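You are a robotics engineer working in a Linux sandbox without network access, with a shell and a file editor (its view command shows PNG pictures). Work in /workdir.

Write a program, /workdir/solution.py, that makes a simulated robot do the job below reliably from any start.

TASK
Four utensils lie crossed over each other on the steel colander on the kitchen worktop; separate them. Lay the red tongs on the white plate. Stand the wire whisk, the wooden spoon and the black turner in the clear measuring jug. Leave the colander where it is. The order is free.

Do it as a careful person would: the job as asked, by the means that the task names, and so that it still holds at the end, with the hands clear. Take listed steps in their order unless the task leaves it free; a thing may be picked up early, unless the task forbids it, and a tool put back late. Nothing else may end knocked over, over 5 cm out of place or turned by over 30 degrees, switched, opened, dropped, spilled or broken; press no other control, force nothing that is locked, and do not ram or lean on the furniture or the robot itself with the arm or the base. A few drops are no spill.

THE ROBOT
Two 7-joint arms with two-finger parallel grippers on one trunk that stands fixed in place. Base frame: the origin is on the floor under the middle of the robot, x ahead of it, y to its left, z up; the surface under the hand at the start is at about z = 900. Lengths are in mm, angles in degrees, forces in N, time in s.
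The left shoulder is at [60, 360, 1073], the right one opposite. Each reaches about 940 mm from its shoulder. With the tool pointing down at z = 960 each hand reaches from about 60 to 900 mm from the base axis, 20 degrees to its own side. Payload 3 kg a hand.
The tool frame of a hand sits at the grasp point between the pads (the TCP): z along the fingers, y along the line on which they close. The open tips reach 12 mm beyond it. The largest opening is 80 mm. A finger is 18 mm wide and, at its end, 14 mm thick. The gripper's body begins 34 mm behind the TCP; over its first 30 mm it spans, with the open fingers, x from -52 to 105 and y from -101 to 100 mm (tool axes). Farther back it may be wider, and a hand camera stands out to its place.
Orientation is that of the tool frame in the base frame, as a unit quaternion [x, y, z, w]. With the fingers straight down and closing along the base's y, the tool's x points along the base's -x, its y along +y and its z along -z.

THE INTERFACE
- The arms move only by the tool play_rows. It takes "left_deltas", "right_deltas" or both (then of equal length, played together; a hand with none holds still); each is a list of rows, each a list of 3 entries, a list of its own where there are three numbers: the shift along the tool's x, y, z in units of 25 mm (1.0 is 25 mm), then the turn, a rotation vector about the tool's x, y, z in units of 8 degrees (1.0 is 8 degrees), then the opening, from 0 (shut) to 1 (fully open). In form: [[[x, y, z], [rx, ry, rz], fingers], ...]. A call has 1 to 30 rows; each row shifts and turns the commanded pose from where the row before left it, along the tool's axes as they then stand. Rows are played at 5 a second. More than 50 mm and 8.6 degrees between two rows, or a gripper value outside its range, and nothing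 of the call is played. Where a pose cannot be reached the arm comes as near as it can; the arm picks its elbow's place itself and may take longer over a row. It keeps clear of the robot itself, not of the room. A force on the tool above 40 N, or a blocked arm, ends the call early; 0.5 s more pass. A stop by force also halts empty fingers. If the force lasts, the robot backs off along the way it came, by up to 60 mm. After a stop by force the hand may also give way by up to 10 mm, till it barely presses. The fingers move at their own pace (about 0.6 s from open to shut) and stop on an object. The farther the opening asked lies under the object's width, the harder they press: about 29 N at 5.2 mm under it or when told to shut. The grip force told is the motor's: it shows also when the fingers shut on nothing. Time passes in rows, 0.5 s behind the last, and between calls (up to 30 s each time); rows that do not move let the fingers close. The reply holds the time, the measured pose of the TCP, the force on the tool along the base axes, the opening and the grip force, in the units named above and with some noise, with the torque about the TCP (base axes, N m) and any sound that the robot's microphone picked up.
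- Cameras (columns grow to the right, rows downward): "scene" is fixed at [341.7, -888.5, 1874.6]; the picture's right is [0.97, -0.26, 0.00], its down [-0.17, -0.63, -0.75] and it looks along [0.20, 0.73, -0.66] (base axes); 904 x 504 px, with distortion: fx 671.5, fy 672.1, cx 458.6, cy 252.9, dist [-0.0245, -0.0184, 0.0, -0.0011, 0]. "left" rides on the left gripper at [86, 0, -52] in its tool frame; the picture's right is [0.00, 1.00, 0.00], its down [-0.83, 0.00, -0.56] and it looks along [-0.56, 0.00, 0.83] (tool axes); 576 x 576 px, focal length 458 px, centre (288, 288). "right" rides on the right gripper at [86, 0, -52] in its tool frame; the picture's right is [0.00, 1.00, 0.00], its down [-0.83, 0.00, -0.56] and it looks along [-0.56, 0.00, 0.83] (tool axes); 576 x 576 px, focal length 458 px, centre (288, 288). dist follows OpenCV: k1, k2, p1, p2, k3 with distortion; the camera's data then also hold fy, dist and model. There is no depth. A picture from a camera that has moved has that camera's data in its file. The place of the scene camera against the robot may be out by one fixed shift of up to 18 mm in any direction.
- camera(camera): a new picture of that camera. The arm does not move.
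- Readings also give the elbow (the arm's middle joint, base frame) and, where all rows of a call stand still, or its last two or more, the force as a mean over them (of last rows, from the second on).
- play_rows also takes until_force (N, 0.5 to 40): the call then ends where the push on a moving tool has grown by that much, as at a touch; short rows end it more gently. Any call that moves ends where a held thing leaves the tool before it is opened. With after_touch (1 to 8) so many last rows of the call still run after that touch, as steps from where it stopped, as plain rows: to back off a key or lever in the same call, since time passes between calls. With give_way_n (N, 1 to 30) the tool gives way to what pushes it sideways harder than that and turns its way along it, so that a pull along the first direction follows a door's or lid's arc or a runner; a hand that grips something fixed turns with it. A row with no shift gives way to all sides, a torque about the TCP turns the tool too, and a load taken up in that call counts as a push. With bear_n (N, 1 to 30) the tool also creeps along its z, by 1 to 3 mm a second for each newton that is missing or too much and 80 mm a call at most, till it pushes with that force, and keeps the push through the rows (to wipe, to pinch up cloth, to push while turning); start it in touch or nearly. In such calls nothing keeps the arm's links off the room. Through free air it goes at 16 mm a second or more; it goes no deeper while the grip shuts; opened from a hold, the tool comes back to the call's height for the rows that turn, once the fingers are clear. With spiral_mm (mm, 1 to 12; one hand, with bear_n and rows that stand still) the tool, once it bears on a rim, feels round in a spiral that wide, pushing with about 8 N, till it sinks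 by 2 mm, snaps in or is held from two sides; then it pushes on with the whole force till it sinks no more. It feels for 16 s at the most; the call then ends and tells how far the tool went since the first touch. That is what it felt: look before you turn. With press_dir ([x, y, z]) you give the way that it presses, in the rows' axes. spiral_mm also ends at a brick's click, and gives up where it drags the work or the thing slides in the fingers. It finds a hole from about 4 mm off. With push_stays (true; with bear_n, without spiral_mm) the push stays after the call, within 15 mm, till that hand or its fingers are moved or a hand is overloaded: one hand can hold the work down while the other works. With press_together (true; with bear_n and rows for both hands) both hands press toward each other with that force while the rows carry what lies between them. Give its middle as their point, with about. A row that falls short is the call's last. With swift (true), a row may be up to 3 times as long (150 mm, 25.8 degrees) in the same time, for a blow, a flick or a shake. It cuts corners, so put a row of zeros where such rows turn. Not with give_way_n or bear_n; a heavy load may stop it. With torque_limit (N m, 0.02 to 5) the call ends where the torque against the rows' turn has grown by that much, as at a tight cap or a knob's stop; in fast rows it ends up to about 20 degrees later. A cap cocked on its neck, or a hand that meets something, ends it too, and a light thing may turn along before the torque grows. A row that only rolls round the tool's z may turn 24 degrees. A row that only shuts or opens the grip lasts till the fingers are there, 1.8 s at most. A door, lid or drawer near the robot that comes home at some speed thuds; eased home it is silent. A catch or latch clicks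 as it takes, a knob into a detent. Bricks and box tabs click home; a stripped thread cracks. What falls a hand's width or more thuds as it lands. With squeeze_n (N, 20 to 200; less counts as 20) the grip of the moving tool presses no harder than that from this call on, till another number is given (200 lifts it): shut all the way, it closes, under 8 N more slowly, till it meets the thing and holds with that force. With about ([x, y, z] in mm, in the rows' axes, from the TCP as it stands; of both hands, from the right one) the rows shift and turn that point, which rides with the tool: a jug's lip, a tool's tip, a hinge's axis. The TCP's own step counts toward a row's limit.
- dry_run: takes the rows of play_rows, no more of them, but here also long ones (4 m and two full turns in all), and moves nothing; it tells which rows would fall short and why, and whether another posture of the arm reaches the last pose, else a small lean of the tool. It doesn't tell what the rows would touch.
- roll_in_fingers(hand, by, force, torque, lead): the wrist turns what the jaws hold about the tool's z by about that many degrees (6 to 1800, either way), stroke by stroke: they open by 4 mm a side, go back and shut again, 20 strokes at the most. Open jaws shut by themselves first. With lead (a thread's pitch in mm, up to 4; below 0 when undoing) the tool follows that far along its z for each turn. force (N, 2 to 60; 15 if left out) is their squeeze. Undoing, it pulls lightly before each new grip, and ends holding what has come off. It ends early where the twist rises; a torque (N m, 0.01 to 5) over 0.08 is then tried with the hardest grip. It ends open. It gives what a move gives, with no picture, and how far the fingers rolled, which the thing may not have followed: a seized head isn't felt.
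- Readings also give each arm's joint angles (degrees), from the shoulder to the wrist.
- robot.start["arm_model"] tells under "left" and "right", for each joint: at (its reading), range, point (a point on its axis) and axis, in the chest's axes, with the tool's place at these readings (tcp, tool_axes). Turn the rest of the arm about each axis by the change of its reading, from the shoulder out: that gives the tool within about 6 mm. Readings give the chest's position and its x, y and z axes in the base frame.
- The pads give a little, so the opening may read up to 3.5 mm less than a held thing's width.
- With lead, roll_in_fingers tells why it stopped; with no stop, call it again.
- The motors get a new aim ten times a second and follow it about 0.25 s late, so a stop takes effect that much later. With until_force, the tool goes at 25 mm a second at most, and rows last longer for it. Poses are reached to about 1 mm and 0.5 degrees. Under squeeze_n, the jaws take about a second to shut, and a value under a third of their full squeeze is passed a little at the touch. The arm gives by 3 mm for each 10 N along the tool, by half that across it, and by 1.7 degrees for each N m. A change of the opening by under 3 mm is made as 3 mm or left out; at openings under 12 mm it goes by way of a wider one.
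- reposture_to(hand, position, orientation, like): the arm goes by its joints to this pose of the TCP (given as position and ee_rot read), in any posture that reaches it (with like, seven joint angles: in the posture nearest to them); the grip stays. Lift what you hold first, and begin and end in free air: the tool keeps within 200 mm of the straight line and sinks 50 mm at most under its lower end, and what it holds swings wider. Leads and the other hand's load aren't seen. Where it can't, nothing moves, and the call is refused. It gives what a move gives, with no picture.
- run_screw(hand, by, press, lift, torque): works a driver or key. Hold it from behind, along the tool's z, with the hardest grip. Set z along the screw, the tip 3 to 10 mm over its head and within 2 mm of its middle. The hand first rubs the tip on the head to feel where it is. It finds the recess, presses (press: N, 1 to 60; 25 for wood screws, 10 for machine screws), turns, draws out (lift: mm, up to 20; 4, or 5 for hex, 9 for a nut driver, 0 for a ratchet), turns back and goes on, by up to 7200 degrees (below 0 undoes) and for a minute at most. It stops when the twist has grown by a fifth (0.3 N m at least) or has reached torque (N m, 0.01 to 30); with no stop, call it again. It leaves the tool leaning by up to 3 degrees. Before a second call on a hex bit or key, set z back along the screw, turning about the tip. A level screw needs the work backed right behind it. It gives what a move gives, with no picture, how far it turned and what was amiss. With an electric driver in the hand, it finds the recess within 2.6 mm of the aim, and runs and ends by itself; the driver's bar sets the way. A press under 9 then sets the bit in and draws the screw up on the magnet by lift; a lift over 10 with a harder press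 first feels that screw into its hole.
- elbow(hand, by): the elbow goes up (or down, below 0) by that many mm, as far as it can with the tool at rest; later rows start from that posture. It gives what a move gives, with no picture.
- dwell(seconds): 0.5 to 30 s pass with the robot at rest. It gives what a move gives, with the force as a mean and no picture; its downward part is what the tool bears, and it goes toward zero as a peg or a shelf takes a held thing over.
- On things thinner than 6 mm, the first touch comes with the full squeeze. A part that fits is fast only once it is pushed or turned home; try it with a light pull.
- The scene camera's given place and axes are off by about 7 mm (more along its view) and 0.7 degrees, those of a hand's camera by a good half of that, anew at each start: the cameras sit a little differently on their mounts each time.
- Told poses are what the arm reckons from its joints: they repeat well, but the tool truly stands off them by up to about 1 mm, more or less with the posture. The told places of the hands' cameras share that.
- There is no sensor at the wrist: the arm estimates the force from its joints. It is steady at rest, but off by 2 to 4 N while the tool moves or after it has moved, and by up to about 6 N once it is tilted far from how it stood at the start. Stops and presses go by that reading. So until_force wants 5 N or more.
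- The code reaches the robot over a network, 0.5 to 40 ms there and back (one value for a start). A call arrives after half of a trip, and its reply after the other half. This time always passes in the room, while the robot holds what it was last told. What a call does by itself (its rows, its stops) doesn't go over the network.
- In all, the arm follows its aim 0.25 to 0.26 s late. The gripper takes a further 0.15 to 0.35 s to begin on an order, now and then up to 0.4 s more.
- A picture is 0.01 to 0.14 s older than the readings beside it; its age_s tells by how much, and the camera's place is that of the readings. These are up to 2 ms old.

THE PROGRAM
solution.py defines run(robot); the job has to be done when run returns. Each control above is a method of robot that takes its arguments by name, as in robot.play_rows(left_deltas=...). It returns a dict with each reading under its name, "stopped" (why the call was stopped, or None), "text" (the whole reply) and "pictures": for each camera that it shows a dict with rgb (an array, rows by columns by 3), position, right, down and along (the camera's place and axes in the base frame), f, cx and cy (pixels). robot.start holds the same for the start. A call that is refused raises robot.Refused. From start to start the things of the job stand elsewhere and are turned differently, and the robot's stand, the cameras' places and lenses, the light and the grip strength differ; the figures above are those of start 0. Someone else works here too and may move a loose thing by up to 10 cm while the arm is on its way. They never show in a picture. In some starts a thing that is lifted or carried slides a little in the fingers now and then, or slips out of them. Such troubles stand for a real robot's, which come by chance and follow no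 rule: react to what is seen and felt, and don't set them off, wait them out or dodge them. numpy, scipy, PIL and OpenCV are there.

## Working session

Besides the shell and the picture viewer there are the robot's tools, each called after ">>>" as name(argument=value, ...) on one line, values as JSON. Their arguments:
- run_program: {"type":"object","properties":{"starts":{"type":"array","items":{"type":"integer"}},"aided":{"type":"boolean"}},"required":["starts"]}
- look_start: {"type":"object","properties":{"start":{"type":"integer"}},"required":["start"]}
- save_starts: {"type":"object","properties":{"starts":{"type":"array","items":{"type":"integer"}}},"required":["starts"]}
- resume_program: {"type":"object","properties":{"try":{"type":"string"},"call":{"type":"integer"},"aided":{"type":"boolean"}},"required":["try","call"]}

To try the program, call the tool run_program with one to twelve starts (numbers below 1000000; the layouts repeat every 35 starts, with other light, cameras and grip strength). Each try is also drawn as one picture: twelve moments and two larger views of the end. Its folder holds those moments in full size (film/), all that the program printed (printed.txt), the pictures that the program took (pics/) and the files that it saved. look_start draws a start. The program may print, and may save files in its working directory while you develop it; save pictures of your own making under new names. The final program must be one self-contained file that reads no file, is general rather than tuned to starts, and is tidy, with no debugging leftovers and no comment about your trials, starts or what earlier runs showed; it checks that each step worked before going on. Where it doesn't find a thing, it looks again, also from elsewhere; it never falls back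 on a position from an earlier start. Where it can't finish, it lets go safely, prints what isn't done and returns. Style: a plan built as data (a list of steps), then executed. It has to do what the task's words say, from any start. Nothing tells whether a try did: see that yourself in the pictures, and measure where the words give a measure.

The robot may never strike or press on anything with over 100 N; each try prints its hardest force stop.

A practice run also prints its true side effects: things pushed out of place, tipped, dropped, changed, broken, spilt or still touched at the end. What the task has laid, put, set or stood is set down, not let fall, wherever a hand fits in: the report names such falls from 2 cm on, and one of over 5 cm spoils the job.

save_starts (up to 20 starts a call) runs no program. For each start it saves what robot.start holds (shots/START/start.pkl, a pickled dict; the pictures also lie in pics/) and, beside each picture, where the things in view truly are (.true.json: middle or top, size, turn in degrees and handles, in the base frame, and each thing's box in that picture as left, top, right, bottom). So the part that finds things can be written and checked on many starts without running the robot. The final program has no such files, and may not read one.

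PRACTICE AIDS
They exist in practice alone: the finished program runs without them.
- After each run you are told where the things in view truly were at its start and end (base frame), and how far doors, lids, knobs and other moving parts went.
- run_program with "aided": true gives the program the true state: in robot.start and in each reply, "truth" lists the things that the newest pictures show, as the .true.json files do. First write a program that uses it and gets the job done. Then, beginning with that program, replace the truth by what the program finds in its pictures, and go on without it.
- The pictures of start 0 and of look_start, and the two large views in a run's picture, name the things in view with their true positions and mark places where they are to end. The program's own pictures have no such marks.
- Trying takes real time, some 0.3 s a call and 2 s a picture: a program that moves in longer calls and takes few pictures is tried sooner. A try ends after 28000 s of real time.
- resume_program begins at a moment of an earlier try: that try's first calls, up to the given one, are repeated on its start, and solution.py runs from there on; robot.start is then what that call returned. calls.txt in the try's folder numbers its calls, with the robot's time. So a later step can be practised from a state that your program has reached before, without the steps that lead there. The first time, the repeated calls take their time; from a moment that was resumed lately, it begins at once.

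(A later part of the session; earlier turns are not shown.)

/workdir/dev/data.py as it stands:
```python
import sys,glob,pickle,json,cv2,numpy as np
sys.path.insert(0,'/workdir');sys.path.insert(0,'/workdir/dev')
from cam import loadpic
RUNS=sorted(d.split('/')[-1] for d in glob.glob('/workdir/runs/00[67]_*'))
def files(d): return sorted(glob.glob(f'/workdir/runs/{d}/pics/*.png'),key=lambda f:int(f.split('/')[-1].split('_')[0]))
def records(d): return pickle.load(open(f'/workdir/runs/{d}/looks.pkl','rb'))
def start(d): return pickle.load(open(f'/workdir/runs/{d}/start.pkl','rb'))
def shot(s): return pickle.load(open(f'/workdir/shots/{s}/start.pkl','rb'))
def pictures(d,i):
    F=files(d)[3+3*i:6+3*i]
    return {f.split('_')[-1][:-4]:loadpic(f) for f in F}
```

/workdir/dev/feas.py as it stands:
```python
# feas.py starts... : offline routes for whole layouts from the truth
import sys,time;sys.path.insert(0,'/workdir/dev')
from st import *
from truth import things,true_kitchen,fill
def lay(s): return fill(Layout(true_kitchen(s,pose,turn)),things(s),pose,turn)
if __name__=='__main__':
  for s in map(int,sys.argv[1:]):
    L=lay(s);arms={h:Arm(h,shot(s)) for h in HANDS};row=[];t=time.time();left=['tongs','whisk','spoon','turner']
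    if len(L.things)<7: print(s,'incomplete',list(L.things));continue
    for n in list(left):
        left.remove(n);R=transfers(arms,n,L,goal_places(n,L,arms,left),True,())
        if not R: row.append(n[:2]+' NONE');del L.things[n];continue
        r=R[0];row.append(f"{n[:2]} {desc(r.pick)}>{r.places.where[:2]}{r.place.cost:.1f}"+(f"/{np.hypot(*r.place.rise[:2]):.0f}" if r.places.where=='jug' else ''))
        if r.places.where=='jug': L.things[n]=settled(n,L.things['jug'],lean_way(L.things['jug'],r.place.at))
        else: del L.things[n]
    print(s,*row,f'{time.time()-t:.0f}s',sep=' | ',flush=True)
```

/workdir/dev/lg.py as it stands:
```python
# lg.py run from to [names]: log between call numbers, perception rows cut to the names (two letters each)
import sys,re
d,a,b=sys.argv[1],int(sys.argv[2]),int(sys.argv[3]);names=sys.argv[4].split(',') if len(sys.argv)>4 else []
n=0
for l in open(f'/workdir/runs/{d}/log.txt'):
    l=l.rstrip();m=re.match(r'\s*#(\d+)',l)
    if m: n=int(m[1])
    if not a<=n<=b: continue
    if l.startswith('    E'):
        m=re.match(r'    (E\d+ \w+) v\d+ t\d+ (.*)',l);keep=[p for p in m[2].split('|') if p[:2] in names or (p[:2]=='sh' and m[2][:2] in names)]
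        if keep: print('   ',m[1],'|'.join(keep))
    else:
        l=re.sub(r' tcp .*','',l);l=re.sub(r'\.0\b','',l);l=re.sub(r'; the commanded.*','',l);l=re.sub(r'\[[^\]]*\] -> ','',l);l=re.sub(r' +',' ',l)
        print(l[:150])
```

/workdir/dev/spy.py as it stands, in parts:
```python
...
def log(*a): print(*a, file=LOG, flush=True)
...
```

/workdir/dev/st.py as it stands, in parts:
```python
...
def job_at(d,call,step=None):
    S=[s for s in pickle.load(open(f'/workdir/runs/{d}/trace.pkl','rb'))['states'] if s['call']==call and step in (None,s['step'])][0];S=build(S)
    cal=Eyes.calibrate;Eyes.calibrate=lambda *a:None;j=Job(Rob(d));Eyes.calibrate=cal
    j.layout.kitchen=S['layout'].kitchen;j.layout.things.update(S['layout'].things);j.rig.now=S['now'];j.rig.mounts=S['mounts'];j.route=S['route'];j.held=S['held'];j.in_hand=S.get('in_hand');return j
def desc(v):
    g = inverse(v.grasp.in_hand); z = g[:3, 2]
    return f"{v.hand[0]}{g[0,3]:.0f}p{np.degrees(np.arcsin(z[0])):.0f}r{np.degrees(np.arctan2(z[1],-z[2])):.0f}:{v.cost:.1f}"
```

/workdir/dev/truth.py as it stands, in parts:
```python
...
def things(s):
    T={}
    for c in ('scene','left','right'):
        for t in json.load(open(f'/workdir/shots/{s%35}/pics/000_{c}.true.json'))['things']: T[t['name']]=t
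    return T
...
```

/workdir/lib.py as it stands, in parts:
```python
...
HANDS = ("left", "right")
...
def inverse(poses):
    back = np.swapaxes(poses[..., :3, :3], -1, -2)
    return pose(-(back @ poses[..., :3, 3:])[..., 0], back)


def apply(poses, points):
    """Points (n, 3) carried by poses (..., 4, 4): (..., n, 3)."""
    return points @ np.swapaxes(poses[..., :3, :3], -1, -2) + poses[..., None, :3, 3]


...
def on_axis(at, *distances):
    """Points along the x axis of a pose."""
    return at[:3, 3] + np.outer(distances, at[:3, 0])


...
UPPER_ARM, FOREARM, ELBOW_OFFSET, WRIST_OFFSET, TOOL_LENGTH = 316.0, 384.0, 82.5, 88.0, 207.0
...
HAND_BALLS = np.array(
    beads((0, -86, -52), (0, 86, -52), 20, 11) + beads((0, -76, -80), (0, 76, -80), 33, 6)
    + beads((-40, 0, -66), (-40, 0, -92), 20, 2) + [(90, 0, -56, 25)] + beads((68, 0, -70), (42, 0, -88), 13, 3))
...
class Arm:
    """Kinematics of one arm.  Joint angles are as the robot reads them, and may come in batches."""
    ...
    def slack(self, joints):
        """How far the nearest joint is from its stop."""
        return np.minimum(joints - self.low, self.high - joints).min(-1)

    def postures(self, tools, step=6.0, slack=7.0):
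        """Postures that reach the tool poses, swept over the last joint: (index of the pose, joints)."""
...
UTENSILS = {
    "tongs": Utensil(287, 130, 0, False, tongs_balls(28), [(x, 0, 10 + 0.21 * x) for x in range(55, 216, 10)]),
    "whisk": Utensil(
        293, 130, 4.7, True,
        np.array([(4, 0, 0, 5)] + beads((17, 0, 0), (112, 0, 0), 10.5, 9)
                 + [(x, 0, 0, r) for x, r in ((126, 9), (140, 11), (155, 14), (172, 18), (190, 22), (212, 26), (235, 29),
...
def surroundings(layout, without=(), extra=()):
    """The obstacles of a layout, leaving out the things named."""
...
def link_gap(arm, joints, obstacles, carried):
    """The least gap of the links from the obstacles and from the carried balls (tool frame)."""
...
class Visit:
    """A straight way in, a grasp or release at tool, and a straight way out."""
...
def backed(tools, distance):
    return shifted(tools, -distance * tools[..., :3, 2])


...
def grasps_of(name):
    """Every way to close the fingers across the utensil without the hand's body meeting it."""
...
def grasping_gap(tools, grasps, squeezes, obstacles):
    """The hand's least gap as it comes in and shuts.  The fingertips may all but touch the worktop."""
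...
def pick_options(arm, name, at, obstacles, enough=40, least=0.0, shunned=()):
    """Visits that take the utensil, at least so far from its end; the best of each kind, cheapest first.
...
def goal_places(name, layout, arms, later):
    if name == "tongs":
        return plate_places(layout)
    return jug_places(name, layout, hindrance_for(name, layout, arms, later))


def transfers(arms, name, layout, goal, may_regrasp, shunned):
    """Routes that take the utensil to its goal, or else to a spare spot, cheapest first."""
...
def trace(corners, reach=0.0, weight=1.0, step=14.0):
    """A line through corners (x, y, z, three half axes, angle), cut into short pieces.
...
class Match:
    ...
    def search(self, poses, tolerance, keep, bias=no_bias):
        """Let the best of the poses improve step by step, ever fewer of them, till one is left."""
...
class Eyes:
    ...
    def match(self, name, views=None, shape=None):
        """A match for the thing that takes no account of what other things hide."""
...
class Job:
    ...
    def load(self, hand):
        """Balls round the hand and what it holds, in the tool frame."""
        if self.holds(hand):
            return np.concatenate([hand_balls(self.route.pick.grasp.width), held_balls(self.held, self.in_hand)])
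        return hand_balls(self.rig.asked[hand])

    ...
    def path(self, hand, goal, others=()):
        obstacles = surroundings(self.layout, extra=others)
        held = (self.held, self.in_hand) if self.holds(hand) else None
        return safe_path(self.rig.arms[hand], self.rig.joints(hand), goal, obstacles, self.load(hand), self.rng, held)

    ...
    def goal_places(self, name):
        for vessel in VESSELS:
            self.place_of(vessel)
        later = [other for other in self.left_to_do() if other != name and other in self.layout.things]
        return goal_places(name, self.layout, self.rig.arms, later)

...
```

>>> run_program(starts=[1,12,17,18,27,34,28,22], aided=true)

```text
start 1: the program ran to its end; ended at 420 s after 215 calls; force stops 0; side effects: none; picture: runs/013_start1/film.png
truly, at the start (base frame, mm): tongs middle [785.0, -85.0, 1048.0], turned -90.0 degrees; dinner plate middle [730.0, 145.0, 912.0], turned -90.0 degrees; whisk middle [899.0, -87.0, 1044.0], turned -79.0 degrees; measuring jug middle [777.0, -280.0, 972.0], turned -178.0 degrees; wooden spoon middle [810.0, -140.0, 1032.0], turned 0.0 degrees; turner middle [811.0, -51.0, 1032.0], turned 0.0 degrees; colander middle [810.0, -90.0, 962.0], turned 0.0 degrees
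truly, at the end (base frame, mm): tongs middle [705.0, 119.0, 933.0], turned -160.0 degrees; dinner plate middle [730.0, 145.0, 912.0], turned -90.0 degrees; whisk middle [803.0, -309.0, 1032.0], turned -84.0 degrees; measuring jug middle [778.0, -279.0, 972.0], turned -176.0 degrees; wooden spoon middle [780.0, -315.0, 1029.0], turned -102.0 degrees; turner middle [813.0, -227.0, 1042.0], turned 47.0 degrees; colander middle [810.0, -90.0, 962.0], turned 0.0 degrees; microwave door middle [872.0, 36.0, 1542.0], turned to 0.0 degrees (shut 0.0, open 100.0); microwave timer dial middle [844.0, -189.0, 1500.0], turned to 0.0 degrees (shut 0.0, open 300.0); hood light switch middle [875.0, -380.0, 1395.0], turned to 7.0 degrees (shut -7.0, open 7.0); front left hob knob middle [573.0, -385.0, 815.0], turned to 0.0 degrees (shut 0.0, open 240.0); back left hob knob middle [573.0, -440.0, 815.0], turned to 0.0 degrees (shut 0.0, open 240.0)
truly, parts that move: microwave timer dial turns from 0 (shut) to 300 (open) degrees: 0 at the start, 0 to 0 on the way, 0 at the end; front left hob knob turns from 0 (shut) to 240 (open) degrees: 0 at the start, 0 to 0 on the way, 0 at the end; back left hob knob turns from 0 (shut) to 240 (open) degrees: 0 at the start, 0 to 0 on the way, 0 at the end; oven function knob turns from 0 (shut) to 120 (open) degrees: 0 at the start, 0 to 0 on the way, 0 at the end; microwave door turns from 0 (shut) to 100 (open) degrees: 0 at the start, 0 to 0 on the way, 0 at the end; top kitchen drawer slides from 0 (shut) to 410 (open) mm: 0 at the start, 0 to 0 on the way, 0 at the end; fridge door turns from 0 (shut) to 82 (open) degrees: 0 at the start, 0 to 0 on the way, 0 at the end; middle kitchen drawer slides from 0 (shut) to 410 (open) mm: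 0 at the start, 0 to 0 on the way, 0 at the end
All four utensils are in place.

start 12: the program ran to its end; ended at 482 s after 261 calls; force stops 0; side effects: none; picture: runs/013_start12/film.png
truly, at the start (base frame, mm): tongs middle [862.0, -23.0, 1048.0], turned 93.0 degrees; dinner plate middle [580.0, 245.0, 912.0], turned -90.0 degrees; whisk middle [748.0, -27.0, 1043.0], turned 102.0 degrees; measuring jug middle [576.0, -60.0, 972.0], turned -104.0 degrees; wooden spoon middle [834.0, 30.0, 1032.0], turned -178.0 degrees; turner middle [837.0, -59.0, 1032.0], turned -178.0 degrees; colander middle [836.0, -19.0, 962.0], turned -178.0 degrees; microwave door middle [722.0, 136.0, 1542.0], turned to 0.0 degrees (shut 0.0, open 100.0)
truly, at the end (base frame, mm): tongs middle [586.0, 250.0, 936.0], turned 22.0 degrees; dinner plate middle [580.0, 245.0, 912.0], turned -90.0 degrees; whisk middle [605.0, -63.0, 1030.0], turned -65.0 degrees; measuring jug middle [575.0, -60.0, 972.0], turned -104.0 degrees; wooden spoon middle [595.0, 2.0, 1027.0], turned 94.0 degrees; turner middle [549.0, 2.0, 1041.0], turned 103.0 degrees; colander middle [836.0, -19.0, 962.0], turned -177.0 degrees; hood light switch middle [725.0, -280.0, 1395.0], turned to 7.0 degrees (shut -7.0, open 7.0); microwave door middle [722.0, 136.0, 1542.0], turned to 0.0 degrees (shut 0.0, open 100.0); front left hob knob middle [423.0, -285.0, 815.0], turned to 0.0 degrees (shut 0.0, open 240.0); back left hob knob middle [423.0, -340.0, 815.0], turned to 0.0 degrees (shut 0.0, open 240.0)
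truly, parts that move: microwave door turns from 0 (shut) to 100 (open) degrees: 0 at the start, 0 to 0 on the way, 0 at the end; top kitchen drawer slides from 0 (shut) to 410 (open) mm: 0 at the start, 0 to 0 on the way, 0 at the end; front left hob knob turns from 0 (shut) to 240 (open) degrees: 0 at the start, 0 to 0 on the way, 0 at the end; back left hob knob turns from 0 (shut) to 240 (open) degrees: 0 at the start, 0 to 0 on the way, 0 at the end; oven function knob turns from 0 (shut) to 120 (open) degrees: 0 at the start, 0 to 0 on the way, 0 at the end; microwave timer dial turns from 0 (shut) to 300 (open) degrees: 0 at the start, 0 to 0 on the way, 0 at the end; hood light switch turns from -7 (shut) to 7 (open) degrees: 7 at the start, 7 to 7 on the way, 7 at the end
All four utensils are in place.

start 17: the program ran to its end; ended at 445 s after 239 calls; force stops 0; side effects: none; picture: runs/013_start17/film.png
truly, at the start (base frame, mm): tongs middle [735.0, -85.0, 1048.0], turned -90.0 degrees; dinner plate middle [686.0, 171.0, 912.0], turned -90.0 degrees; whisk middle [849.0, -87.0, 1044.0], turned -79.0 degrees; measuring jug middle [624.0, -265.0, 972.0], turned -90.0 degrees; wooden spoon middle [760.0, -140.0, 1032.0], turned 0.0 degrees; turner middle [761.0, -51.0, 1032.0], turned 0.0 degrees; colander middle [760.0, -90.0, 962.0], turned 0.0 degrees; microwave timer dial middle [794.0, -189.0, 1500.0], turned to 0.0 degrees (shut 0.0, open 300.0)
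truly, at the end (base frame, mm): tongs middle [681.0, 152.0, 939.0], turned -150.0 degrees; dinner plate middle [686.0, 171.0, 912.0], turned -90.0 degrees; whisk middle [638.0, -276.0, 1031.0], turned -68.0 degrees; measuring jug middle [625.0, -265.0, 972.0], turned -92.0 degrees; wooden spoon middle [625.0, -205.0, 1025.0], turned 82.0 degrees; turner middle [596.0, -297.0, 1044.0], turned -98.0 degrees; colander middle [760.0, -90.0, 962.0], turned 0.0 degrees; microwave timer dial middle [794.0, -189.0, 1500.0], turned to 0.0 degrees (shut 0.0, open 300.0); microwave door middle [822.0, 36.0, 1542.0], turned to 0.0 degrees (shut 0.0, open 100.0); front left hob knob middle [523.0, -385.0, 815.0], turned to 0.0 degrees (shut 0.0, open 240.0); back left hob knob middle [523.0, -440.0, 815.0], turned to 0.0 degrees (shut 0.0, open 240.0)
truly, parts that move: microwave timer dial turns from 0 (shut) to 300 (open) degrees: 0 at the start, 0 to 0 on the way, 0 at the end; front left hob knob turns from 0 (shut) to 240 (open) degrees: 0 at the start, 0 to 0 on the way, 0 at the end; back left hob knob turns from 0 (shut) to 240 (open) degrees: 0 at the start, 0 to 0 on the way, 0 at the end; oven function knob turns from 0 (shut) to 120 (open) degrees: 0 at the start, 0 to 0 on the way, 0 at the end; microwave door turns from 0 (shut) to 100 (open) degrees: 0 at the start, 0 to 0 on the way, 0 at the end; top kitchen drawer slides from 0 (shut) to 410 (open) mm: 0 at the start, 0 to 0 on the way, 0 at the end; fridge door turns from 0 (shut) to 82 (open) degrees: 0 at the start, 0 to 0 on the way, 0 at the end; middle kitchen drawer slides from 0 (shut) to 410 (open) mm: 0 at the start, 0 to 0 on the way, 0 at the end
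All four utensils are in place.

start 18: the program ran to its end; ended at 413 s after 238 calls; force stops 0; side effects: none; picture: runs/013_start18/film.png
truly, at the start (base frame, mm): tongs middle [771.0, 537.0, 1048.0], turned -149.0 degrees; dinner plate middle [503.0, 729.0, 912.0], turned -126.0 degrees; whisk middle [819.0, 456.0, 1049.0], turned -150.0 degrees; measuring jug middle [639.0, 296.0, 972.0], turned -11.0 degrees; wooden spoon middle [738.0, 487.0, 1032.0], turned -59.0 degrees; turner middle [815.0, 533.0, 1032.0], turned -59.0 degrees; colander middle [781.0, 513.0, 962.0], turned -59.0 degrees; microwave door middle [591.0, 642.0, 1542.0], turned to 0.0 degrees (shut 0.0, open 100.0); microwave timer dial middle [730.0, 464.0, 1500.0], turned to 0.0 degrees (shut 0.0, open 300.0)
truly, at the end (base frame, mm): tongs middle [513.0, 715.0, 939.0], turned -94.0 degrees; dinner plate middle [503.0, 729.0, 912.0], turned -126.0 degrees; whisk middle [649.0, 278.0, 1030.0], turned -74.0 degrees; measuring jug middle [639.0, 296.0, 972.0], turned -11.0 degrees; wooden spoon middle [617.0, 344.0, 1034.0], turned 131.0 degrees; turner middle [607.0, 247.0, 1046.0], turned -81.0 degrees; colander middle [781.0, 513.0, 962.0], turned -59.0 degrees; oven function knob middle [763.0, 45.0, 818.0], turned to 0.0 degrees (shut 0.0, open 120.0); back left hob knob middle [716.0, 94.0, 815.0], turned to 0.0 degrees (shut 0.0, open 240.0); front left hob knob middle [677.0, 133.0, 815.0], turned to 0.0 degrees (shut 0.0, open 240.0); oven temperature knob middle [855.0, -47.0, 818.0], turned to 0.0 degrees (shut 0.0, open 250.0); microwave timer dial middle [730.0, 464.0, 1500.0], turned to 0.0 degrees (shut 0.0, open 300.0); back right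 hob knob middle [904.0, -94.0, 815.0], turned to 0.0 degrees (shut 0.0, open 240.0)
truly, parts that move: microwave door turns from 0 (shut) to 100 (open) degrees: 0 at the start, 0 to 0 on the way, 0 at the end; microwave timer dial turns from 0 (shut) to 300 (open) degrees: 0 at the start, 0 to 0 on the way, 0 at the end; front left hob knob turns from 0 (shut) to 240 (open) degrees: 0 at the start, 0 to 0 on the way, 0 at the end; top kitchen drawer slides from 0 (shut) to 410 (open) mm: 0 at the start, 0 to 0 on the way, 0 at the end; back left hob knob turns from 0 (shut) to 240 (open) degrees: 0 at the start, 0 to 0 on the way, 0 at the end; oven function knob turns from 0 (shut) to 120 (open) degrees: 0 at the start, 0 to 0 on the way, 0 at the end; hood light switch turns from -7 (shut) to 7 (open) degrees: 7 at the start, 7 to 7 on the way, 7 at the end; hood fan slider slides from 0 (shut) to 60 (open) mm: 0 at the start, 0 to 0 on the way, 0 at the end
All four utensils are in place.

start 27: the program ran to its end; ended at 573 s after 330 calls; force stops 0; side effects: none; picture: runs/013_start27/film.png
truly, at the start (base frame, mm): tongs middle [879.0, -5.0, 1048.0], turned 5.0 degrees; dinner plate middle [630.0, 195.0, 912.0], turned -90.0 degrees; whisk middle [872.0, 109.0, 1044.0], turned 15.0 degrees; measuring jug middle [545.0, -203.0, 972.0], turned -93.0 degrees; wooden spoon middle [931.0, 25.0, 1032.0], turned 95.0 degrees; turner middle [842.0, 18.0, 1032.0], turned 94.0 degrees; colander middle [882.0, 21.0, 962.0], turned 95.0 degrees; hood light switch middle [775.0, -330.0, 1395.0], turned to 7.0 degrees (shut -7.0, open 7.0); microwave door middle [772.0, 86.0, 1542.0], turned to 0.0 degrees (shut 0.0, open 100.0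)
truly, at the end (base frame, mm): tongs middle [632.0, 210.0, 939.0], turned 20.0 degrees; dinner plate middle [630.0, 195.0, 912.0], turned -90.0 degrees; whisk middle [561.0, -210.0, 1032.0], turned -51.0 degrees; measuring jug middle [545.0, -203.0, 972.0], turned -93.0 degrees; wooden spoon middle [534.0, -142.0, 1034.0], turned 139.0 degrees; turner middle [557.0, -244.0, 1040.0], turned -63.0 degrees; colander middle [882.0, 21.0, 962.0], turned 94.0 degrees; hood light switch middle [775.0, -330.0, 1395.0], turned to 7.0 degrees (shut -7.0, open 7.0); microwave door middle [772.0, 86.0, 1542.0], turned to 0.0 degrees (shut 0.0, open 100.0)
truly, parts that move: hood light switch turns from -7 (shut) to 7 (open) degrees: 7 at the start, 7 to 7 on the way, 7 at the end; microwave door turns from 0 (shut) to 100 (open) degrees: 0 at the start, 0 to 0 on the way, 0 at the end; front left hob knob turns from 0 (shut) to 240 (open) degrees: 0 at the start, 0 to 0 on the way, 0 at the end; back left hob knob turns from 0 (shut) to 240 (open) degrees: 0 at the start, 0 to 0 on the way, 0 at the end; top kitchen drawer slides from 0 (shut) to 410 (open) mm: 0 at the start, 0 to 0 on the way, 0 at the end; fridge door turns from 0 (shut) to 82 (open) degrees: 0 at the start, 0 to 0 on the way, 0 at the end; middle kitchen drawer slides from 0 (shut) to 410 (open) mm: 0 at the start, 0 to 0 on the way, 0 at the end; oven function knob turns from 0 (shut) to 120 (open) degrees: 0 at the start, 0 to 0 on the way, 0 at the end
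Planning anew: the whisk was laid down for a new grasp.
Planning anew: no hand can take the spoon now.
Planning anew: the spoon was laid down for a new grasp.
All four utensils are in place.

start 34: the program ran to its end; ended at 554 s after 329 calls; force stops 0; side effects: none; picture: runs/013_start34/film.png
truly, at the start (base frame, mm): tongs middle [877.0, -140.0, 1048.0], turned 6.0 degrees; dinner plate middle [730.0, 195.0, 912.0], turned -90.0 degrees; whisk middle [867.0, -26.0, 1044.0], turned 17.0 degrees; measuring jug middle [674.0, -215.0, 972.0], turned -90.0 degrees; wooden spoon middle [928.0, -109.0, 1032.0], turned 96.0 degrees; turner middle [840.0, -117.0, 1032.0], turned 95.0 degrees; colander middle [879.0, -114.0, 962.0], turned 96.0 degrees; microwave timer dial middle [844.0, -139.0, 1500.0], turned to 0.0 degrees (shut 0.0, open 300.0)
truly, at the end (base frame, mm): tongs middle [730.0, 211.0, 936.0], turned 30.0 degrees; dinner plate middle [730.0, 195.0, 912.0], turned -90.0 degrees; whisk middle [667.0, -233.0, 1028.0], turned -99.0 degrees; measuring jug middle [674.0, -215.0, 972.0], turned -90.0 degrees; wooden spoon middle [677.0, -152.0, 1040.0], turned 127.0 degrees; turner middle [674.0, -137.0, 1034.0], turned 75.0 degrees; colander middle [879.0, -114.0, 962.0], turned 95.0 degrees; microwave door middle [872.0, 86.0, 1542.0], turned to 0.0 degrees (shut 0.0, open 100.0); microwave timer dial middle [844.0, -139.0, 1500.0], turned to 0.0 degrees (shut 0.0, open 300.0); front left hob knob middle [573.0, -335.0, 815.0], turned to 0.0 degrees (shut 0.0, open 240.0)
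truly, parts that move: microwave timer dial turns from 0 (shut) to 300 (open) degrees: 0 at the start, 0 to 0 on the way, 0 at the end; front left hob knob turns from 0 (shut) to 240 (open) degrees: 0 at the start, 0 to 0 on the way, 0 at the end; back left hob knob turns from 0 (shut) to 240 (open) degrees: 0 at the start, 0 to 0 on the way, 0 at the end; oven function knob turns from 0 (shut) to 120 (open) degrees: 0 at the start, 0 to 0 on the way, 0 at the end; microwave door turns from 0 (shut) to 100 (open) degrees: 0 at the start, 0 to 0 on the way, 0 at the end; top kitchen drawer slides from 0 (shut) to 410 (open) mm: 0 at the start, 0 to 0 on the way, 0 at the end; fridge door turns from 0 (shut) to 82 (open) degrees: 0 at the start, 0 to 0 on the way, 0 at the end; middle kitchen drawer slides from 0 (shut) to 410 (open) mm: 0 at the start, 0 to 0 on the way, 0 at the end
Planning anew: the whisk was laid down for a new grasp.
Planning anew: no hand can take the spoon now.
Planning anew: the spoon was laid down for a new grasp.
All four utensils are in place.

start 28: the program ran to its end; ended at 391 s after 219 calls; force stops 0; side effects: none; picture: runs/013_start28/film.png
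truly, at the start (base frame, mm): tongs middle [847.0, -233.0, 1048.0], turned -91.0 degrees; dinner plate middle [680.0, 145.0, 912.0], turned -90.0 degrees; whisk middle [941.0, -238.0, 1049.0], turned -93.0 degrees; measuring jug middle [624.0, -266.0, 972.0], turned -166.0 degrees; wooden spoon middle [871.0, -289.0, 1032.0], turned -1.0 degrees; turner middle [874.0, -199.0, 1032.0], turned -2.0 degrees; colander middle [872.0, -238.0, 962.0], turned -1.0 degrees
truly, at the end (base frame, mm): tongs middle [684.0, 134.0, 939.0], turned -60.0 degrees; dinner plate middle [680.0, 145.0, 912.0], turned -90.0 degrees; whisk middle [638.0, -301.0, 1030.0], turned -126.0 degrees; measuring jug middle [624.0, -266.0, 972.0], turned -165.0 degrees; wooden spoon middle [675.0, -242.0, 1028.0], turned 21.0 degrees; turner middle [677.0, -226.0, 1044.0], turned 20.0 degrees; colander middle [872.0, -238.0, 962.0], turned -1.0 degrees; front left hob knob middle [523.0, -385.0, 815.0], turned to 0.0 degrees (shut 0.0, open 240.0); back left hob knob middle [523.0, -440.0, 815.0], turned to 0.0 degrees (shut 0.0, open 240.0); oven function knob middle [522.0, -508.0, 818.0], turned to 0.0 degrees (shut 0.0, open 120.0)
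truly, parts that move: front left hob knob turns from 0 (shut) to 240 (open) degrees: 0 at the start, 0 to 0 on the way, 0 at the end; back left hob knob turns from 0 (shut) to 240 (open) degrees: 0 at the start, 0 to 0 on the way, 0 at the end; oven function knob turns from 0 (shut) to 120 (open) degrees: 0 at the start, 0 to 0 on the way, 0 at the end; top kitchen drawer slides from 0 (shut) to 410 (open) mm: 0 at the start, 0 to 0 on the way, 0 at the end; middle kitchen drawer slides from 0 (shut) to 410 (open) mm: 0 at the start, 0 to 0 on the way, 0 at the end; microwave door turns from 0 (shut) to 100 (open) degrees: 0 at the start, 0 to 0 on the way, 0 at the end; microwave timer dial turns from 0 (shut) to 300 (open) degrees: 0 at the start, 0 to 0 on the way, 0 at the end; hood light switch turns from -7 (shut) to 7 (open) degrees: 7 at the start, 7 to 7 on the way, 7 at the end
All four utensils are in place.

start 22: the program ran to its end; ended at 418 s after 235 calls; force stops 0; side effects: none; picture: runs/013_start22/film.png
truly, at the start (base frame, mm): tongs middle [891.0, 16.0, 1048.0], turned 180.0 degrees; dinner plate middle [630.0, 145.0, 912.0], turned -90.0 degrees; whisk middle [888.0, -98.0, 1044.0], turned -169.0 degrees; measuring jug middle [595.0, -150.0, 972.0], turned -122.0 degrees; wooden spoon middle [837.0, -9.0, 1032.0], turned -90.0 degrees; turner middle [926.0, -10.0, 1032.0], turned -91.0 degrees; colander middle [886.0, -9.0, 962.0], turned -90.0 degrees; microwave timer dial middle [744.0, -189.0, 1500.0], turned to 0.0 degrees (shut 0.0, open 300.0); fridge door middle [463.0, 635.0, 1317.0], turned to 0.0 degrees (shut 0.0, open 82.0); microwave door middle [772.0, 36.0, 1542.0], turned to 0.0 degrees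 (shut 0.0, open 100.0)
truly, at the end (base frame, mm): tongs middle [647.0, 145.0, 939.0], turned -50.0 degrees; dinner plate middle [630.0, 145.0, 912.0], turned -90.0 degrees; whisk middle [625.0, -116.0, 1033.0], turned 61.0 degrees; measuring jug middle [594.0, -149.0, 972.0], turned -123.0 degrees; wooden spoon middle [612.0, -176.0, 1029.0], turned -64.0 degrees; turner middle [582.0, -85.0, 1040.0], turned 128.0 degrees; colander middle [886.0, -9.0, 962.0], turned -90.0 degrees; microwave timer dial middle [744.0, -189.0, 1500.0], turned to 0.0 degrees (shut 0.0, open 300.0); microwave door middle [772.0, 36.0, 1542.0], turned to 0.0 degrees (shut 0.0, open 100.0); top kitchen drawer middle [695.0, -15.0, 774.0], slid to 0.0 (shut 0.0, open 410.0)
truly, parts that move: microwave timer dial turns from 0 (shut) to 300 (open) degrees: 0 at the start, 0 to 0 on the way, 0 at the end; fridge door turns from 0 (shut) to 82 (open) degrees: 0 at the start, 0 to 0 on the way, 0 at the end; microwave door turns from 0 (shut) to 100 (open) degrees: 0 at the start, 0 to 0 on the way, 0 at the end; top kitchen drawer slides from 0 (shut) to 410 (open) mm: 0 at the start, 0 to 0 on the way, 0 at the end; front left hob knob turns from 0 (shut) to 240 (open) degrees: 0 at the start, 0 to 0 on the way, 0 at the end; middle kitchen drawer slides from 0 (shut) to 410 (open) mm: 0 at the start, 0 to 0 on the way, 0 at the end; oven function knob turns from 0 (shut) to 120 (open) degrees: 0 at the start, 0 to 0 on the way, 0 at the end; back left hob knob turns from 0 (shut) to 240 (open) degrees: 0 at the start, 0 to 0 on the way, 0 at the end
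Trouble in put: the turner slipped out of the fingers.
All four utensils are in place.
```

```bash
cd /workdir && cat > dev/brief.py <<'E'
# brief.py runprefix : one line for each utensil move
import sys,re,glob
for d in sorted(glob.glob(f'/workdir/runs/{sys.argv[1]}*')):
    print('==',d.split('/')[-1],end='');step=None
    for l in open(d+'/log.txt'):
        l=l.rstrip()
        if m:=re.match(r'#(\d+) t\d+ (\w+) ?(\w*)',l):
            step=m[2]
            if step in('choose_route','survey'): print(f'\n  #{m[1]}',m[3][:2] or 'survey',end=' ')
            elif step=='choose_place': print('CP',end=' ')
            elif step=='put': print('>',end=' ')
        elif l.startswith('  route') and step=='choose_route': print(*l.split()[1:3],end=' ')
        elif m:=re.search(r'E\d+ fin .*shift( UNSURE)? h(\d+)',l): print('h'+m[2]+('?' if m[1] else ''),end=' ')
        elif m:=re.match(r'\s+(TROUBLE|CHANGE) (.*)',l): print('['+m[2][:44]+']',end=' ')
        elif m:=re.match(r'\s+#(\d+) (REFUSED|STOPPED|SOUND)(.*)',l): print(f'{m[2]}#{m[1]}',end=' ')
        elif l.startswith('real'): print('\n ',l)
E
python3 dev/brief.py 013; python3 dev/lg.py 013_start22 165 240 tu,ju
```

```text
== 013_start1
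  #0 survey 
  #16 to r155p-10r0:0.1 plate h14 > h15 h16 
  #62 wh r240p0r30:4.0 jug h4 > h4 h3 h69? h1? 
  #115 sp r181p10r-10:0.1 jug h3 > h2 h4 h3 
  #166 tu r201p10r20:1.4 jug h3 > h1 h2 h3 
  real 1661 cpu 245
== 013_start12
  #0 survey 
  #14 to r73p30r-20:2.3 plate h16 > h16 h18 
  #68 wh r230p10r-30:1.9 jug h1? h2? h2 > CP h10? h2? CP h3 h5 h6 
  #143 sp l181p-20r10:0.2 jug h2 > h3 h3 h2 
  #200 tu r201p-20r20:1.3 jug h2? h4 > h2 h2 h1 
  real 1943 cpu 253
== 013_start17
  #0 survey 
  #11 to r155p-10r0:0.1 plate h14 > h17 h17 
  #54 wh r215p0r30:1.5 jug h28? h1? h3 > CP h1? h1? CP h1 h2 h2 
  #127 sp r201p0r10:1.0 jug h2 > h1 h1 h1 
  #186 tu l181p10r-10:0.4 jug h5 > h3 h1 h3? h4 
  real 1788 cpu 232
== 013_start18
  #0 survey 
  #13 to l85p-30r0:0.5 plate h15 > h15? h15? h15? h17 
  #73 wh l231p-20r-10:2.2 jug h2? h1? h2 > CP h1? h1 h2 h2 
  #131 sp l201p-10r0:0.3 jug h2 > h2 h1 h1 
  #183 tu l181p-30r20:1.1 jug h2 > h3 h3 h3? h5 
  real 1715 cpu 207
== 013_start22
  #0 survey 
  #14 to l175p-30r0:0.5 plate h16 > h18 h17 
  #58 wh l251p-30r20:2.7 jug h2? h4? h3? h2? h1 > CP h2 h2 h4 
  #122 sp r181p-30r0:0.3 jug h2 > h2 h3 h4 
  #181 tu r183p-30r30:4.7 jug h4 > h4 STOPPED#217 [the turner slipped out of the fingers] 
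  #219 survey 
  real 1730 cpu 256
== 013_start27
  #0 survey 
  #13 to r75p30r0:0.8 plate h15 > h17 h17 
  #63 wh l152p30r10:0.4 spare h3 > h2 h2 [the whisk was laid down for a new grasp] 
  #117 wh r240p-10r10:2.1 jug h3? h1? h2 > CP h2 h2 h3 
  #179 sp [no hand can take the spoon now] r240p-10r10:2.1 jug 
  #179 tu l201p-30r-10:0.7 jug h8 > h2 h4 h4 
  #237 sp l162p-10r-50:6.3 spare h1 > h1 h2 [the spoon was laid down for a new grasp] 
  #284 sp l201p0r10:0.8 jug h1 > h2 h2 h2 
  real 2199 cpu 287
== 013_start28
  #0 survey 
  #11 to r155p-30r0:0.4 plate h17 > h17 h16 
  #55 wh r215p10r30:1.8 jug h8 > h2? h1? h2 h2? h1 
  #110 sp r180p10r30:4.8 jug h1 > h2 h2 h2 
  #165 tu r181p10r30:2.7 jug h1 > h4 h5 h5 
  real 1553 cpu 201
== 013_start34
  #0 survey 
  #13 to r155p30r0:0.3 plate h16 > h17 h17 
  #57 wh r152p20r20:0.6 spare h1 > h0 h2? h1 [the whisk was laid down for a new grasp] 
  #108 wh r190p0r0:0.5 jug h2? h1? h2 > CP h1 h1 h2 
  #161 sp [no hand can take the spoon now] r190p0r0:0.5 jug 
  #161 tu r201p0r-20:1.0 jug h1? h2? > h3 h3 h3 
  #216 sp r121p20r-40:1.6 spare h0 > h1? h1 h1 [the spoon was laid down for a new grasp] 
  #270 sp r202p-10r0:3.7 jug h3? h1 > h1 h1 h1 
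  real 2215 cpu 259
 #170 t313 play_rows moved spoon [602, -174, 1033] z [898, 1167] yaw -75
 #171 t315 play_rows moved spoon [604, -178, 1030] z [897, 1163] yaw -75
    E38 fol ju e2,2 q33/1.7|tu e6,5 q53/1.3
#174 t315 inspect spoon
    E39 fol ju e3,4 q39/1.5|tu e6,5 q53/1.3
#181 t324 choose_route turner
 route r183p-30r30:4.7 jug 5.1 cpu 2
#181 t324 approach turner
    E40 fol ju e3,4 q47/0.4|tu e6,5 q53/1.2
#192 t346 take turner
 #196 t358 inhand turner [102. -5. 74. 10. -3. 22.] w 8.1
    E41 fin tu e4,5 q68/0.9|shift h4 [-1. -4.  4.  1.  2.  1.]
    E42 fol ju e3,4 q42/0.4
 width 8.1 of 9.5
#200 t359 put turner
 #205 t377 inhand turner [104. -8. 70. 11. -6. 20.] w 5.6
 #208 t382 inhand turner [102. -4. 72. 10. -5. 22.] w 5
    E43 fin tu e5,9 q59/1.7|shift h4 [-5.  1. -1. -9. -2.  6.]
    E44 fol ju e2,2 q45/1.2
 #217 STOPPED stopped in row 2 (right hand): the held thing left the tool
 #217 t394 play_rows moved whisk [625, -116, 1033] z [889, 1176] yaw 61
 #217 t394 play_rows moved spoon [612, -176, 1029] z [891, 1167] yaw -64
 #217 t394 inhand turner [201. -6. 194. 110. 25. 151.] w 0
 TROUBLE the turner slipped out of the fingers
#219 t398 survey
    E45 upd ju e1,2 q42/1.2
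    E46 upd ju e2,2 q41/2.7|tu e4,5 q-2/2.0>39/2.2>12/2.4
    E47 adj ju e2,1 q|tu e3,3 q
real 1730 cpu 256
```

```bash
cd /workdir && cat > dev/ends.py <<'E'
import sys,glob,cv2,numpy as np
ims=[]
for d in sorted(glob.glob(f'/workdir/runs/{sys.argv[1]}*')):
    im=cv2.imread(d+'/film.png')[600:1000,0:1180];im=np.hstack([im[:,100:640],im[:,760:1160]]);im=cv2.resize(im,None,fx=.75,fy=.75,interpolation=cv2.INTER_AREA)
    cv2.putText(im,d.split('_')[-1],(5,18),0,.6,(0,0,255),2);ims.append(im)
ims+=[0*ims[0]]*(len(ims)%2)
cv2.imwrite('/workdir/v/ov.png',np.vstack([np.hstack(ims[i:i+2]) for i in range(0,len(ims),2)]))
E
python3 dev/ends.py 013
```

```text
(no output)
```

View /workdir/v/ov.png

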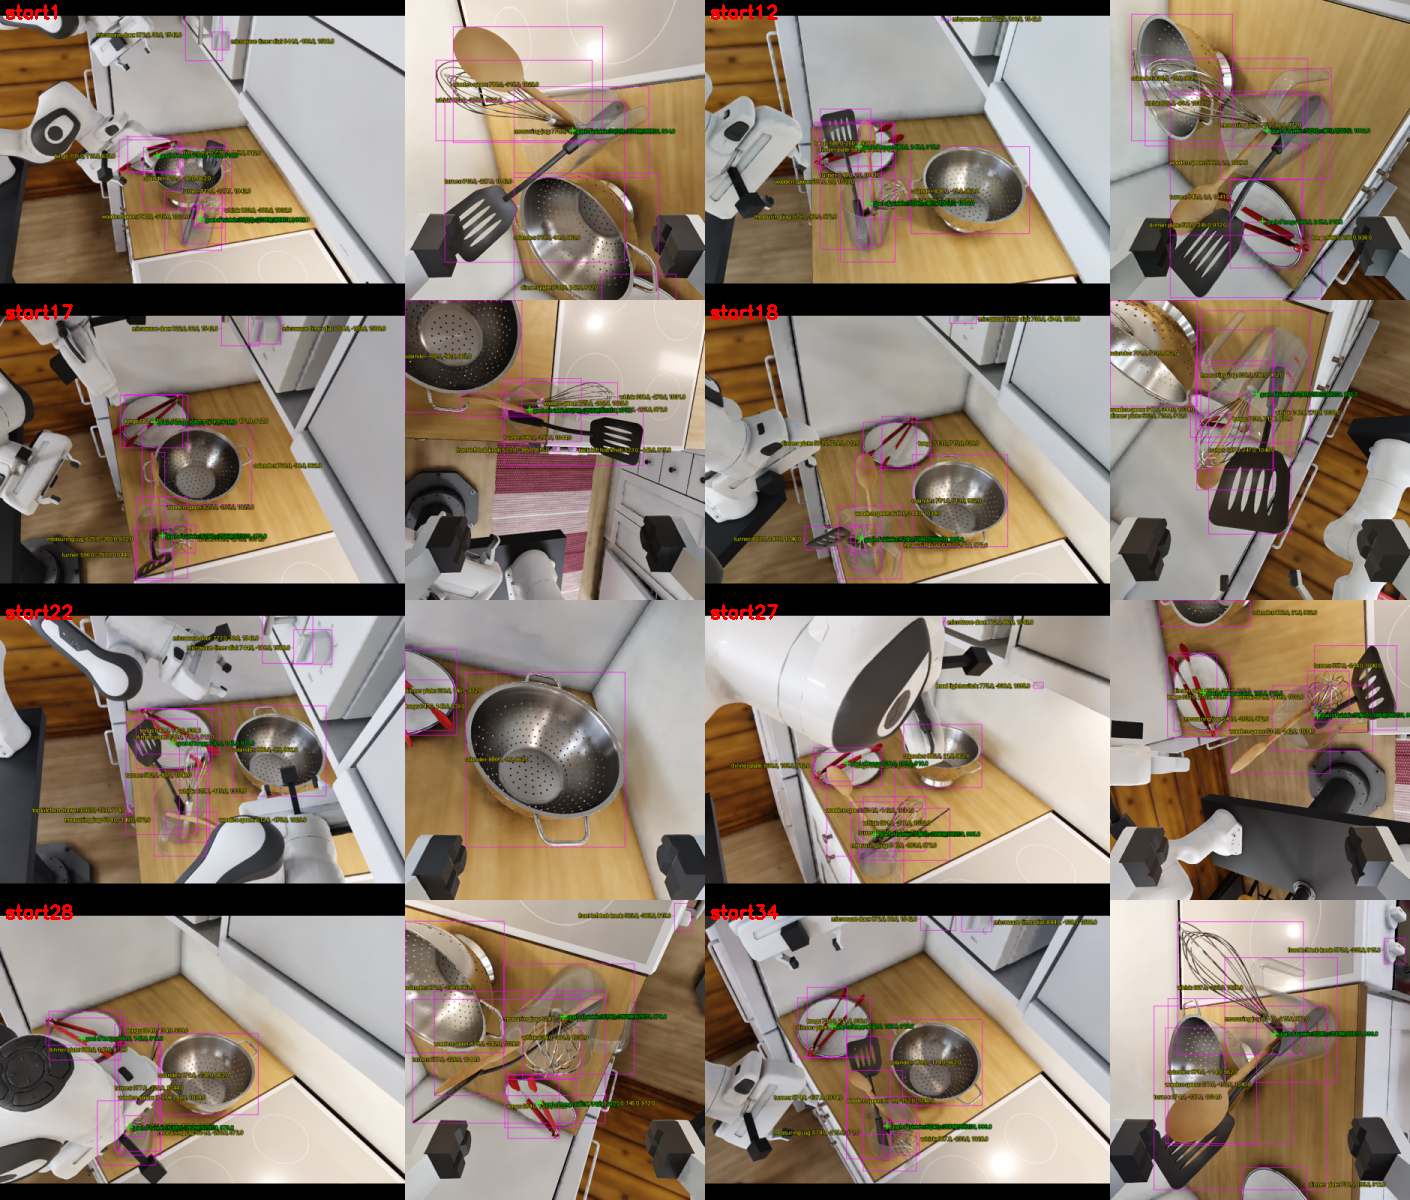

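```bash
cd /workdir && export OMP_NUM_THREADS=1 OPENBLAS_NUM_THREADS=1 && sed -n 200,220p runs/013_start22/calls.txt | tr '\n' ';'; cat > /tmp/a8.py <<'E'
import sys,time,re;sys.path.insert(0,'/workdir/dev')
from st import *
rows=[]
for f in sorted(glob.glob('/workdir/runs/0*/trace.pkl')):
    d=f.split('/')[-2];T=pickle.load(open(f,'rb'));L=open(f'/workdir/runs/{d}/log.txt').read().split('\n')
    for k,s in enumerate(T['states']):
        if s['step']=='take' and s['args'][0]==sys.argv[1]:
            r=s['route'];ih=r['pick']['grasp']['in_hand'];g=inverse(ih);z=g[:3,2]
            near=apply(ih,np.array([[g[0,3],0,5.0*(sys.argv[1]=='turner')]]))[0]
            i=[n for n,l in enumerate(L) if re.match(rf'#{s["call"]} t\d+ take',l)][0];seg=[]
            for l in L[i+1:]:
                if re.match(r'#\d+ t\d+ (inspect|survey|choose_route)',l): break
                seg.append(l)
            W=[l.split()[-1] for l in seg if 'inhand '+sys.argv[1] in l];tr=[l.strip()[8:50] for l in seg if 'TROUBLE' in l]
            roll=np.degrees(np.arctan2(z[1],-z[2]))
            if abs(roll)>15 or near[2]>2 or tr: rows.append((round(near[2]),abs(roll),f"{d[:3]} {d[9:]:>2} x{g[0,3]:.0f} p{np.degrees(np.arcsin(z[0])):4.0f} r{roll:4.0f} depth{near[2]:4.1f} w {W[:1]+W[1:][-2:]} {tr}"))
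for *_,r in sorted(rows): print(r)
E
echo; python3 /tmp/a8.py turner; python3 /tmp/a8.py spoon | tail -8; cat > /tmp/a9.py <<'E'
import sys;sys.path.insert(0,'/workdir/dev')
from st import *
j=job_at('013_start22',181,'choose_route');n='turner'
ob=surroundings(j.layout,(n,))
for h in HANDS: print([desc(v) for v in pick_options(j.rig.arms[h],n,j.layout.things[n],ob,15)[:8]])
for r in transfers(j.rig.arms,n,j.layout,j.goal_places(n),True,())[:6]: print(desc(r.pick),r.places.where,r.cost)
print(j.goal_places(n).cost.min())
E
python3 /tmp/a9.py
```

```text
200 359.2 s camera;201 365.5 s reposture_to;202 366.9 s reposture_to;203 374.6 s reposture_to;204 375.8 s reposture_to;205 377.1 s reposture_to;206 378.4 s reposture_to;207 380.4 s reposture_to;208 382.0 s reposture_to;209 383.5 s reposture_to;210 384.9 s reposture_to;211 386.2 s reposture_to;212 387.4 s reposture_to;213 387.5 s camera;214 387.5 s camera;215 387.6 s camera;216 393.2 s play_rows;217 394.3 s play_rows;218 395.6 s play_rows;219 398.1 s play_rows;220 398.2 s camera;
013 34 x201 p   0 r -20 depth 0.0 w ['8.5'] []
011  6 x201 p -20 r  20 depth 0.0 w ['8.4'] []
013 12 x201 p -20 r  20 depth 0.0 w ['8.4'] []
013 18 x181 p -30 r  20 depth 0.0 w ['8.4', '8.4'] []
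008  5 x181 p -10 r  20 depth 0.0 w ['8.4'] []
010  6 x181 p -10 r -20 depth 0.0 w ['8.7'] []
010  8 x201 p  10 r  20 depth-0.0 w ['8.5'] []
010 10 x201 p  10 r  20 depth-0.0 w ['8.4'] []
012 11 x181 p  10 r  20 depth-0.0 w ['8.5'] []
012 15 x201 p  10 r  20 depth-0.0 w ['8.6'] []
013  1 x201 p  10 r  20 depth-0.0 w ['8.6'] []
011  4 x181 p -10 r -30 depth-0.0 w ['8.1', '7.4'] []
013 28 x181 p  10 r  30 depth 0.0 w ['8.0'] []
010  2 x183 p -30 r  30 depth 2.2 w ['8.6'] []
013 22 x183 p -30 r  30 depth 2.2 w ['8.1', '5.0', '0.0'] ['the turner slipped out of the fingers']
008  3 x202 p -10 r   0 depth 2.9 w ['8.6', '8.3', '8.3'] []
010  7 x202 p -10 r   0 depth 2.9 w ['8.7'] []
010  9 x151 p   0 r   0 depth 3.0 w ['0.0'] ['the turner slipped out of the fingers']
010  9 x202 p -10 r   0 depth 2.9 w ['8.5', '8.5'] []
012 12 x152 p -10 r  10 depth 4.8 w ['10.3'] ['no way for the right arm']
010  1 x48 p  30 r  30 depth 4.9 w ['11.6', '11.6', '11.6'] []
012 12 x201 p   0 r   0 depth 6.5 w ['10.3'] []
012 12 x201 p   0 r   0 depth 6.5 w [] ['the right arm was stopped: stopped in row ']
013 28 x180 p  10 r  30 depth 6.3 w ['10.1'] []
010  1 x201 p   0 r -10 depth 6.5 w ['10.1'] []
013 34 x202 p -10 r   0 depth 7.8 w ['9.8'] []
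013 27 x162 p -10 r -50 depth 7.8 w ['10.9'] []
[]
['r183p-30r30:4.7', 'r173p-40r30:5.9']
r183p-30r30:4.7 jug 9.801335077993816
r183p-30r30:4.7 jug 9.841505891713243
r183p-30r30:4.7 spare spot 12.248481776034293
r183p-30r30:4.7 spare spot 12.286322799572996
r173p-40r30:5.9 spare spot 13.449199491360345
r173p-40r30:5.9 spare spot 13.50569203194751
2.286443890305577
```

```bash
cd /workdir && export OMP_NUM_THREADS=1 OPENBLAS_NUM_THREADS=1 && cat > /tmp/b1.py <<'E'
import sys;sys.path.insert(0,'/workdir/dev')
from feas import *
for s in (28,29,30):
    L=lay(s);arms={h:Arm(h,shot(s)) for h in HANDS};del L.things['tongs'];W=L.things['whisk']
    print(s,'kitchen',L.kitchen[:2,3],{k:on_axis(v,0,UTENSILS[k].length).round().tolist() if k in UTENSILS else v[:2,3].round().tolist() for k,v in L.things.items()})
    G=grasps_of('whisk');tools=W@inverse(np.array([g.in_hand for g in G]));ob=surroundings(L,('whisk',))
    gap=np.concatenate([grasping_gap(tools[i:i+3000],G[i:i+3000],False,ob) for i in range(0,len(G),3000)])
    for h,arm in arms.items():
        for lim in (2,0,-3):
            ok=np.flatnonzero(gap>lim);wr=np.linalg.norm(backed(tools[ok],TOOL_LENGTH)[:,:3,3]-arm.shoulder,axis=1);ok=ok[wr<812]
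            if not len(ok): print(' ',h,lim,'none in reach',wr.min());continue
            idx,q=arm.postures(tools[ok],step=3,slack=1.0);lg=link_gap(arm,q,ob,HAND_BALLS)
            good=lg>-6
            print(' ',h,'handgap>',lim,len(ok),'ik',len(set(idx)),'linkok',len(set(idx[good])),end=' ')
            for i in np.flatnonzero(good)[np.argsort(-q[good,3])][:3]:
                print(desc(Visit(h,G[ok[idx[i]]],*[None]*6,0))[:-4],f'g{gap[ok[idx[i]]]:.0f} l{lg[i]:.0f} q4 {q[i,3]:.0f} sl{arm.slack(q[i]):.0f}',end=' | ')
            print()
E
python3 /tmp/b1.py; python3 - <<'E'
import cv2,numpy as np
cv2.imwrite('/workdir/v/ov.png',np.vstack([np.hstack([cv2.imread(f'/workdir/shots/{s}/pics/000_scene.png'),cv2.resize(cv2.imread(f'/workdir/shots/{s}/pics/000_right.png'),(504,504))]) for s in (29,30)]))
E
```

```text
28 kitchen [1130.  282.] {'colander': [872.0, -238.0], 'jug': [639.0, -262.0], 'plate': [680.0, 145.0], 'whisk': [[936.0, -94.0, 1031.0], [921.0, -384.0, 1067.0]], 'spoon': [[722.0, -284.0, 1031.0], [1021.0, -294.0, 1031.0]], 'turner': [[711.0, -194.0, 1033.0], [1038.0, -204.0, 1033.0]]}
  left handgap> 2 6 ik 0 linkok 0 
  left handgap> 0 42 ik 0 linkok 0 
  left handgap> -3 95 ik 0 linkok 0 
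  right handgap> 2 225 ik 198 linkok 198 r175p10r50 g2 l-5 q4 71 sl41 | r175p10r50 g2 l-5 q4 71 sl15 | r175p10r50 g2 l-5 q4 71 sl24 | 
  right handgap> 0 315 ik 284 linkok 284 r164p0r50 g2 l5 q4 74 sl10 | r164p0r50 g2 l5 q4 74 sl10 | r164p0r50 g2 l5 q4 74 sl47 | 
  right handgap> -3 530 ik 478 linkok 412 r153p-10r50 g-1 l15 q4 75 sl24 | r153p-10r50 g-1 l17 q4 75 sl27 | r153p-10r50 g-1 l14 q4 75 sl21 | 
29 kitchen [1080.  282.] {'colander': [897.0, -136.0], 'jug': [582.0, -63.0], 'plate': [597.0, 173.0], 'whisk': [[945.0, 19.0, 1030.0], [1040.0, -257.0, 1059.0]], 'spoon': [[756.0, -205.0, 1031.0], [1052.0, -165.0, 1031.0]], 'turner': [[731.0, -120.0, 1033.0], [1054.0, -74.0, 1033.0]]}
  left handgap> 2 98 ik 0 linkok 0 
  left handgap> 0 169 ik 0 linkok 0 
  left handgap> -3 265 ik 0 linkok 0 
  right 2 none in reach 819.1091808584875
  right 0 none in reach 814.3501888806463
  right handgap> -3 105 ik 0 linkok 0 
30 kitchen [1130.  282.] {'colander': [872.0, -137.0], 'jug': [624.0, -250.0], 'plate': [680.0, 145.0], 'whisk': [[926.0, 18.0, 1029.0], [1007.0, -262.0, 1058.0]], 'spoon': [[730.0, -204.0, 1031.0], [1027.0, -168.0, 1031.0]], 'turner': [[705.0, -117.0, 1033.0], [1030.0, -79.0, 1033.0]]}
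  left handgap> 2 142 ik 24 linkok 22 l23p40r50 g4 l-3 q4 35 sl25 | l23p40r50 g4 l-3 q4 35 sl24 | l23p40r50 g4 l2 q4 35 sl25 | 
  left handgap> 0 198 ik 24 linkok 22 l23p40r50 g4 l-3 q4 35 sl25 | l23p40r50 g4 l-3 q4 35 sl24 | l23p40r50 g4 l2 q4 35 sl25 | 
  left handgap> -3 381 ik 32 linkok 30 l24p30r60 g-1 l10 q4 35 sl25 | l24p30r60 g-1 l7 q4 35 sl25 | l24p30r60 g-1 l13 q4 35 sl3 | 
  right handgap> 2 12 ik 0 linkok 0 
  right handgap> 0 21 ik 0 linkok 0 
  right handgap> -3 161 ik 87 linkok 8 r140p0r50 g-1 l7 q4 36 sl30 | r140p0r50 g-1 l7 q4 36 sl30 | r140p0r50 g-1 l11 q4 36 sl30 | 
```

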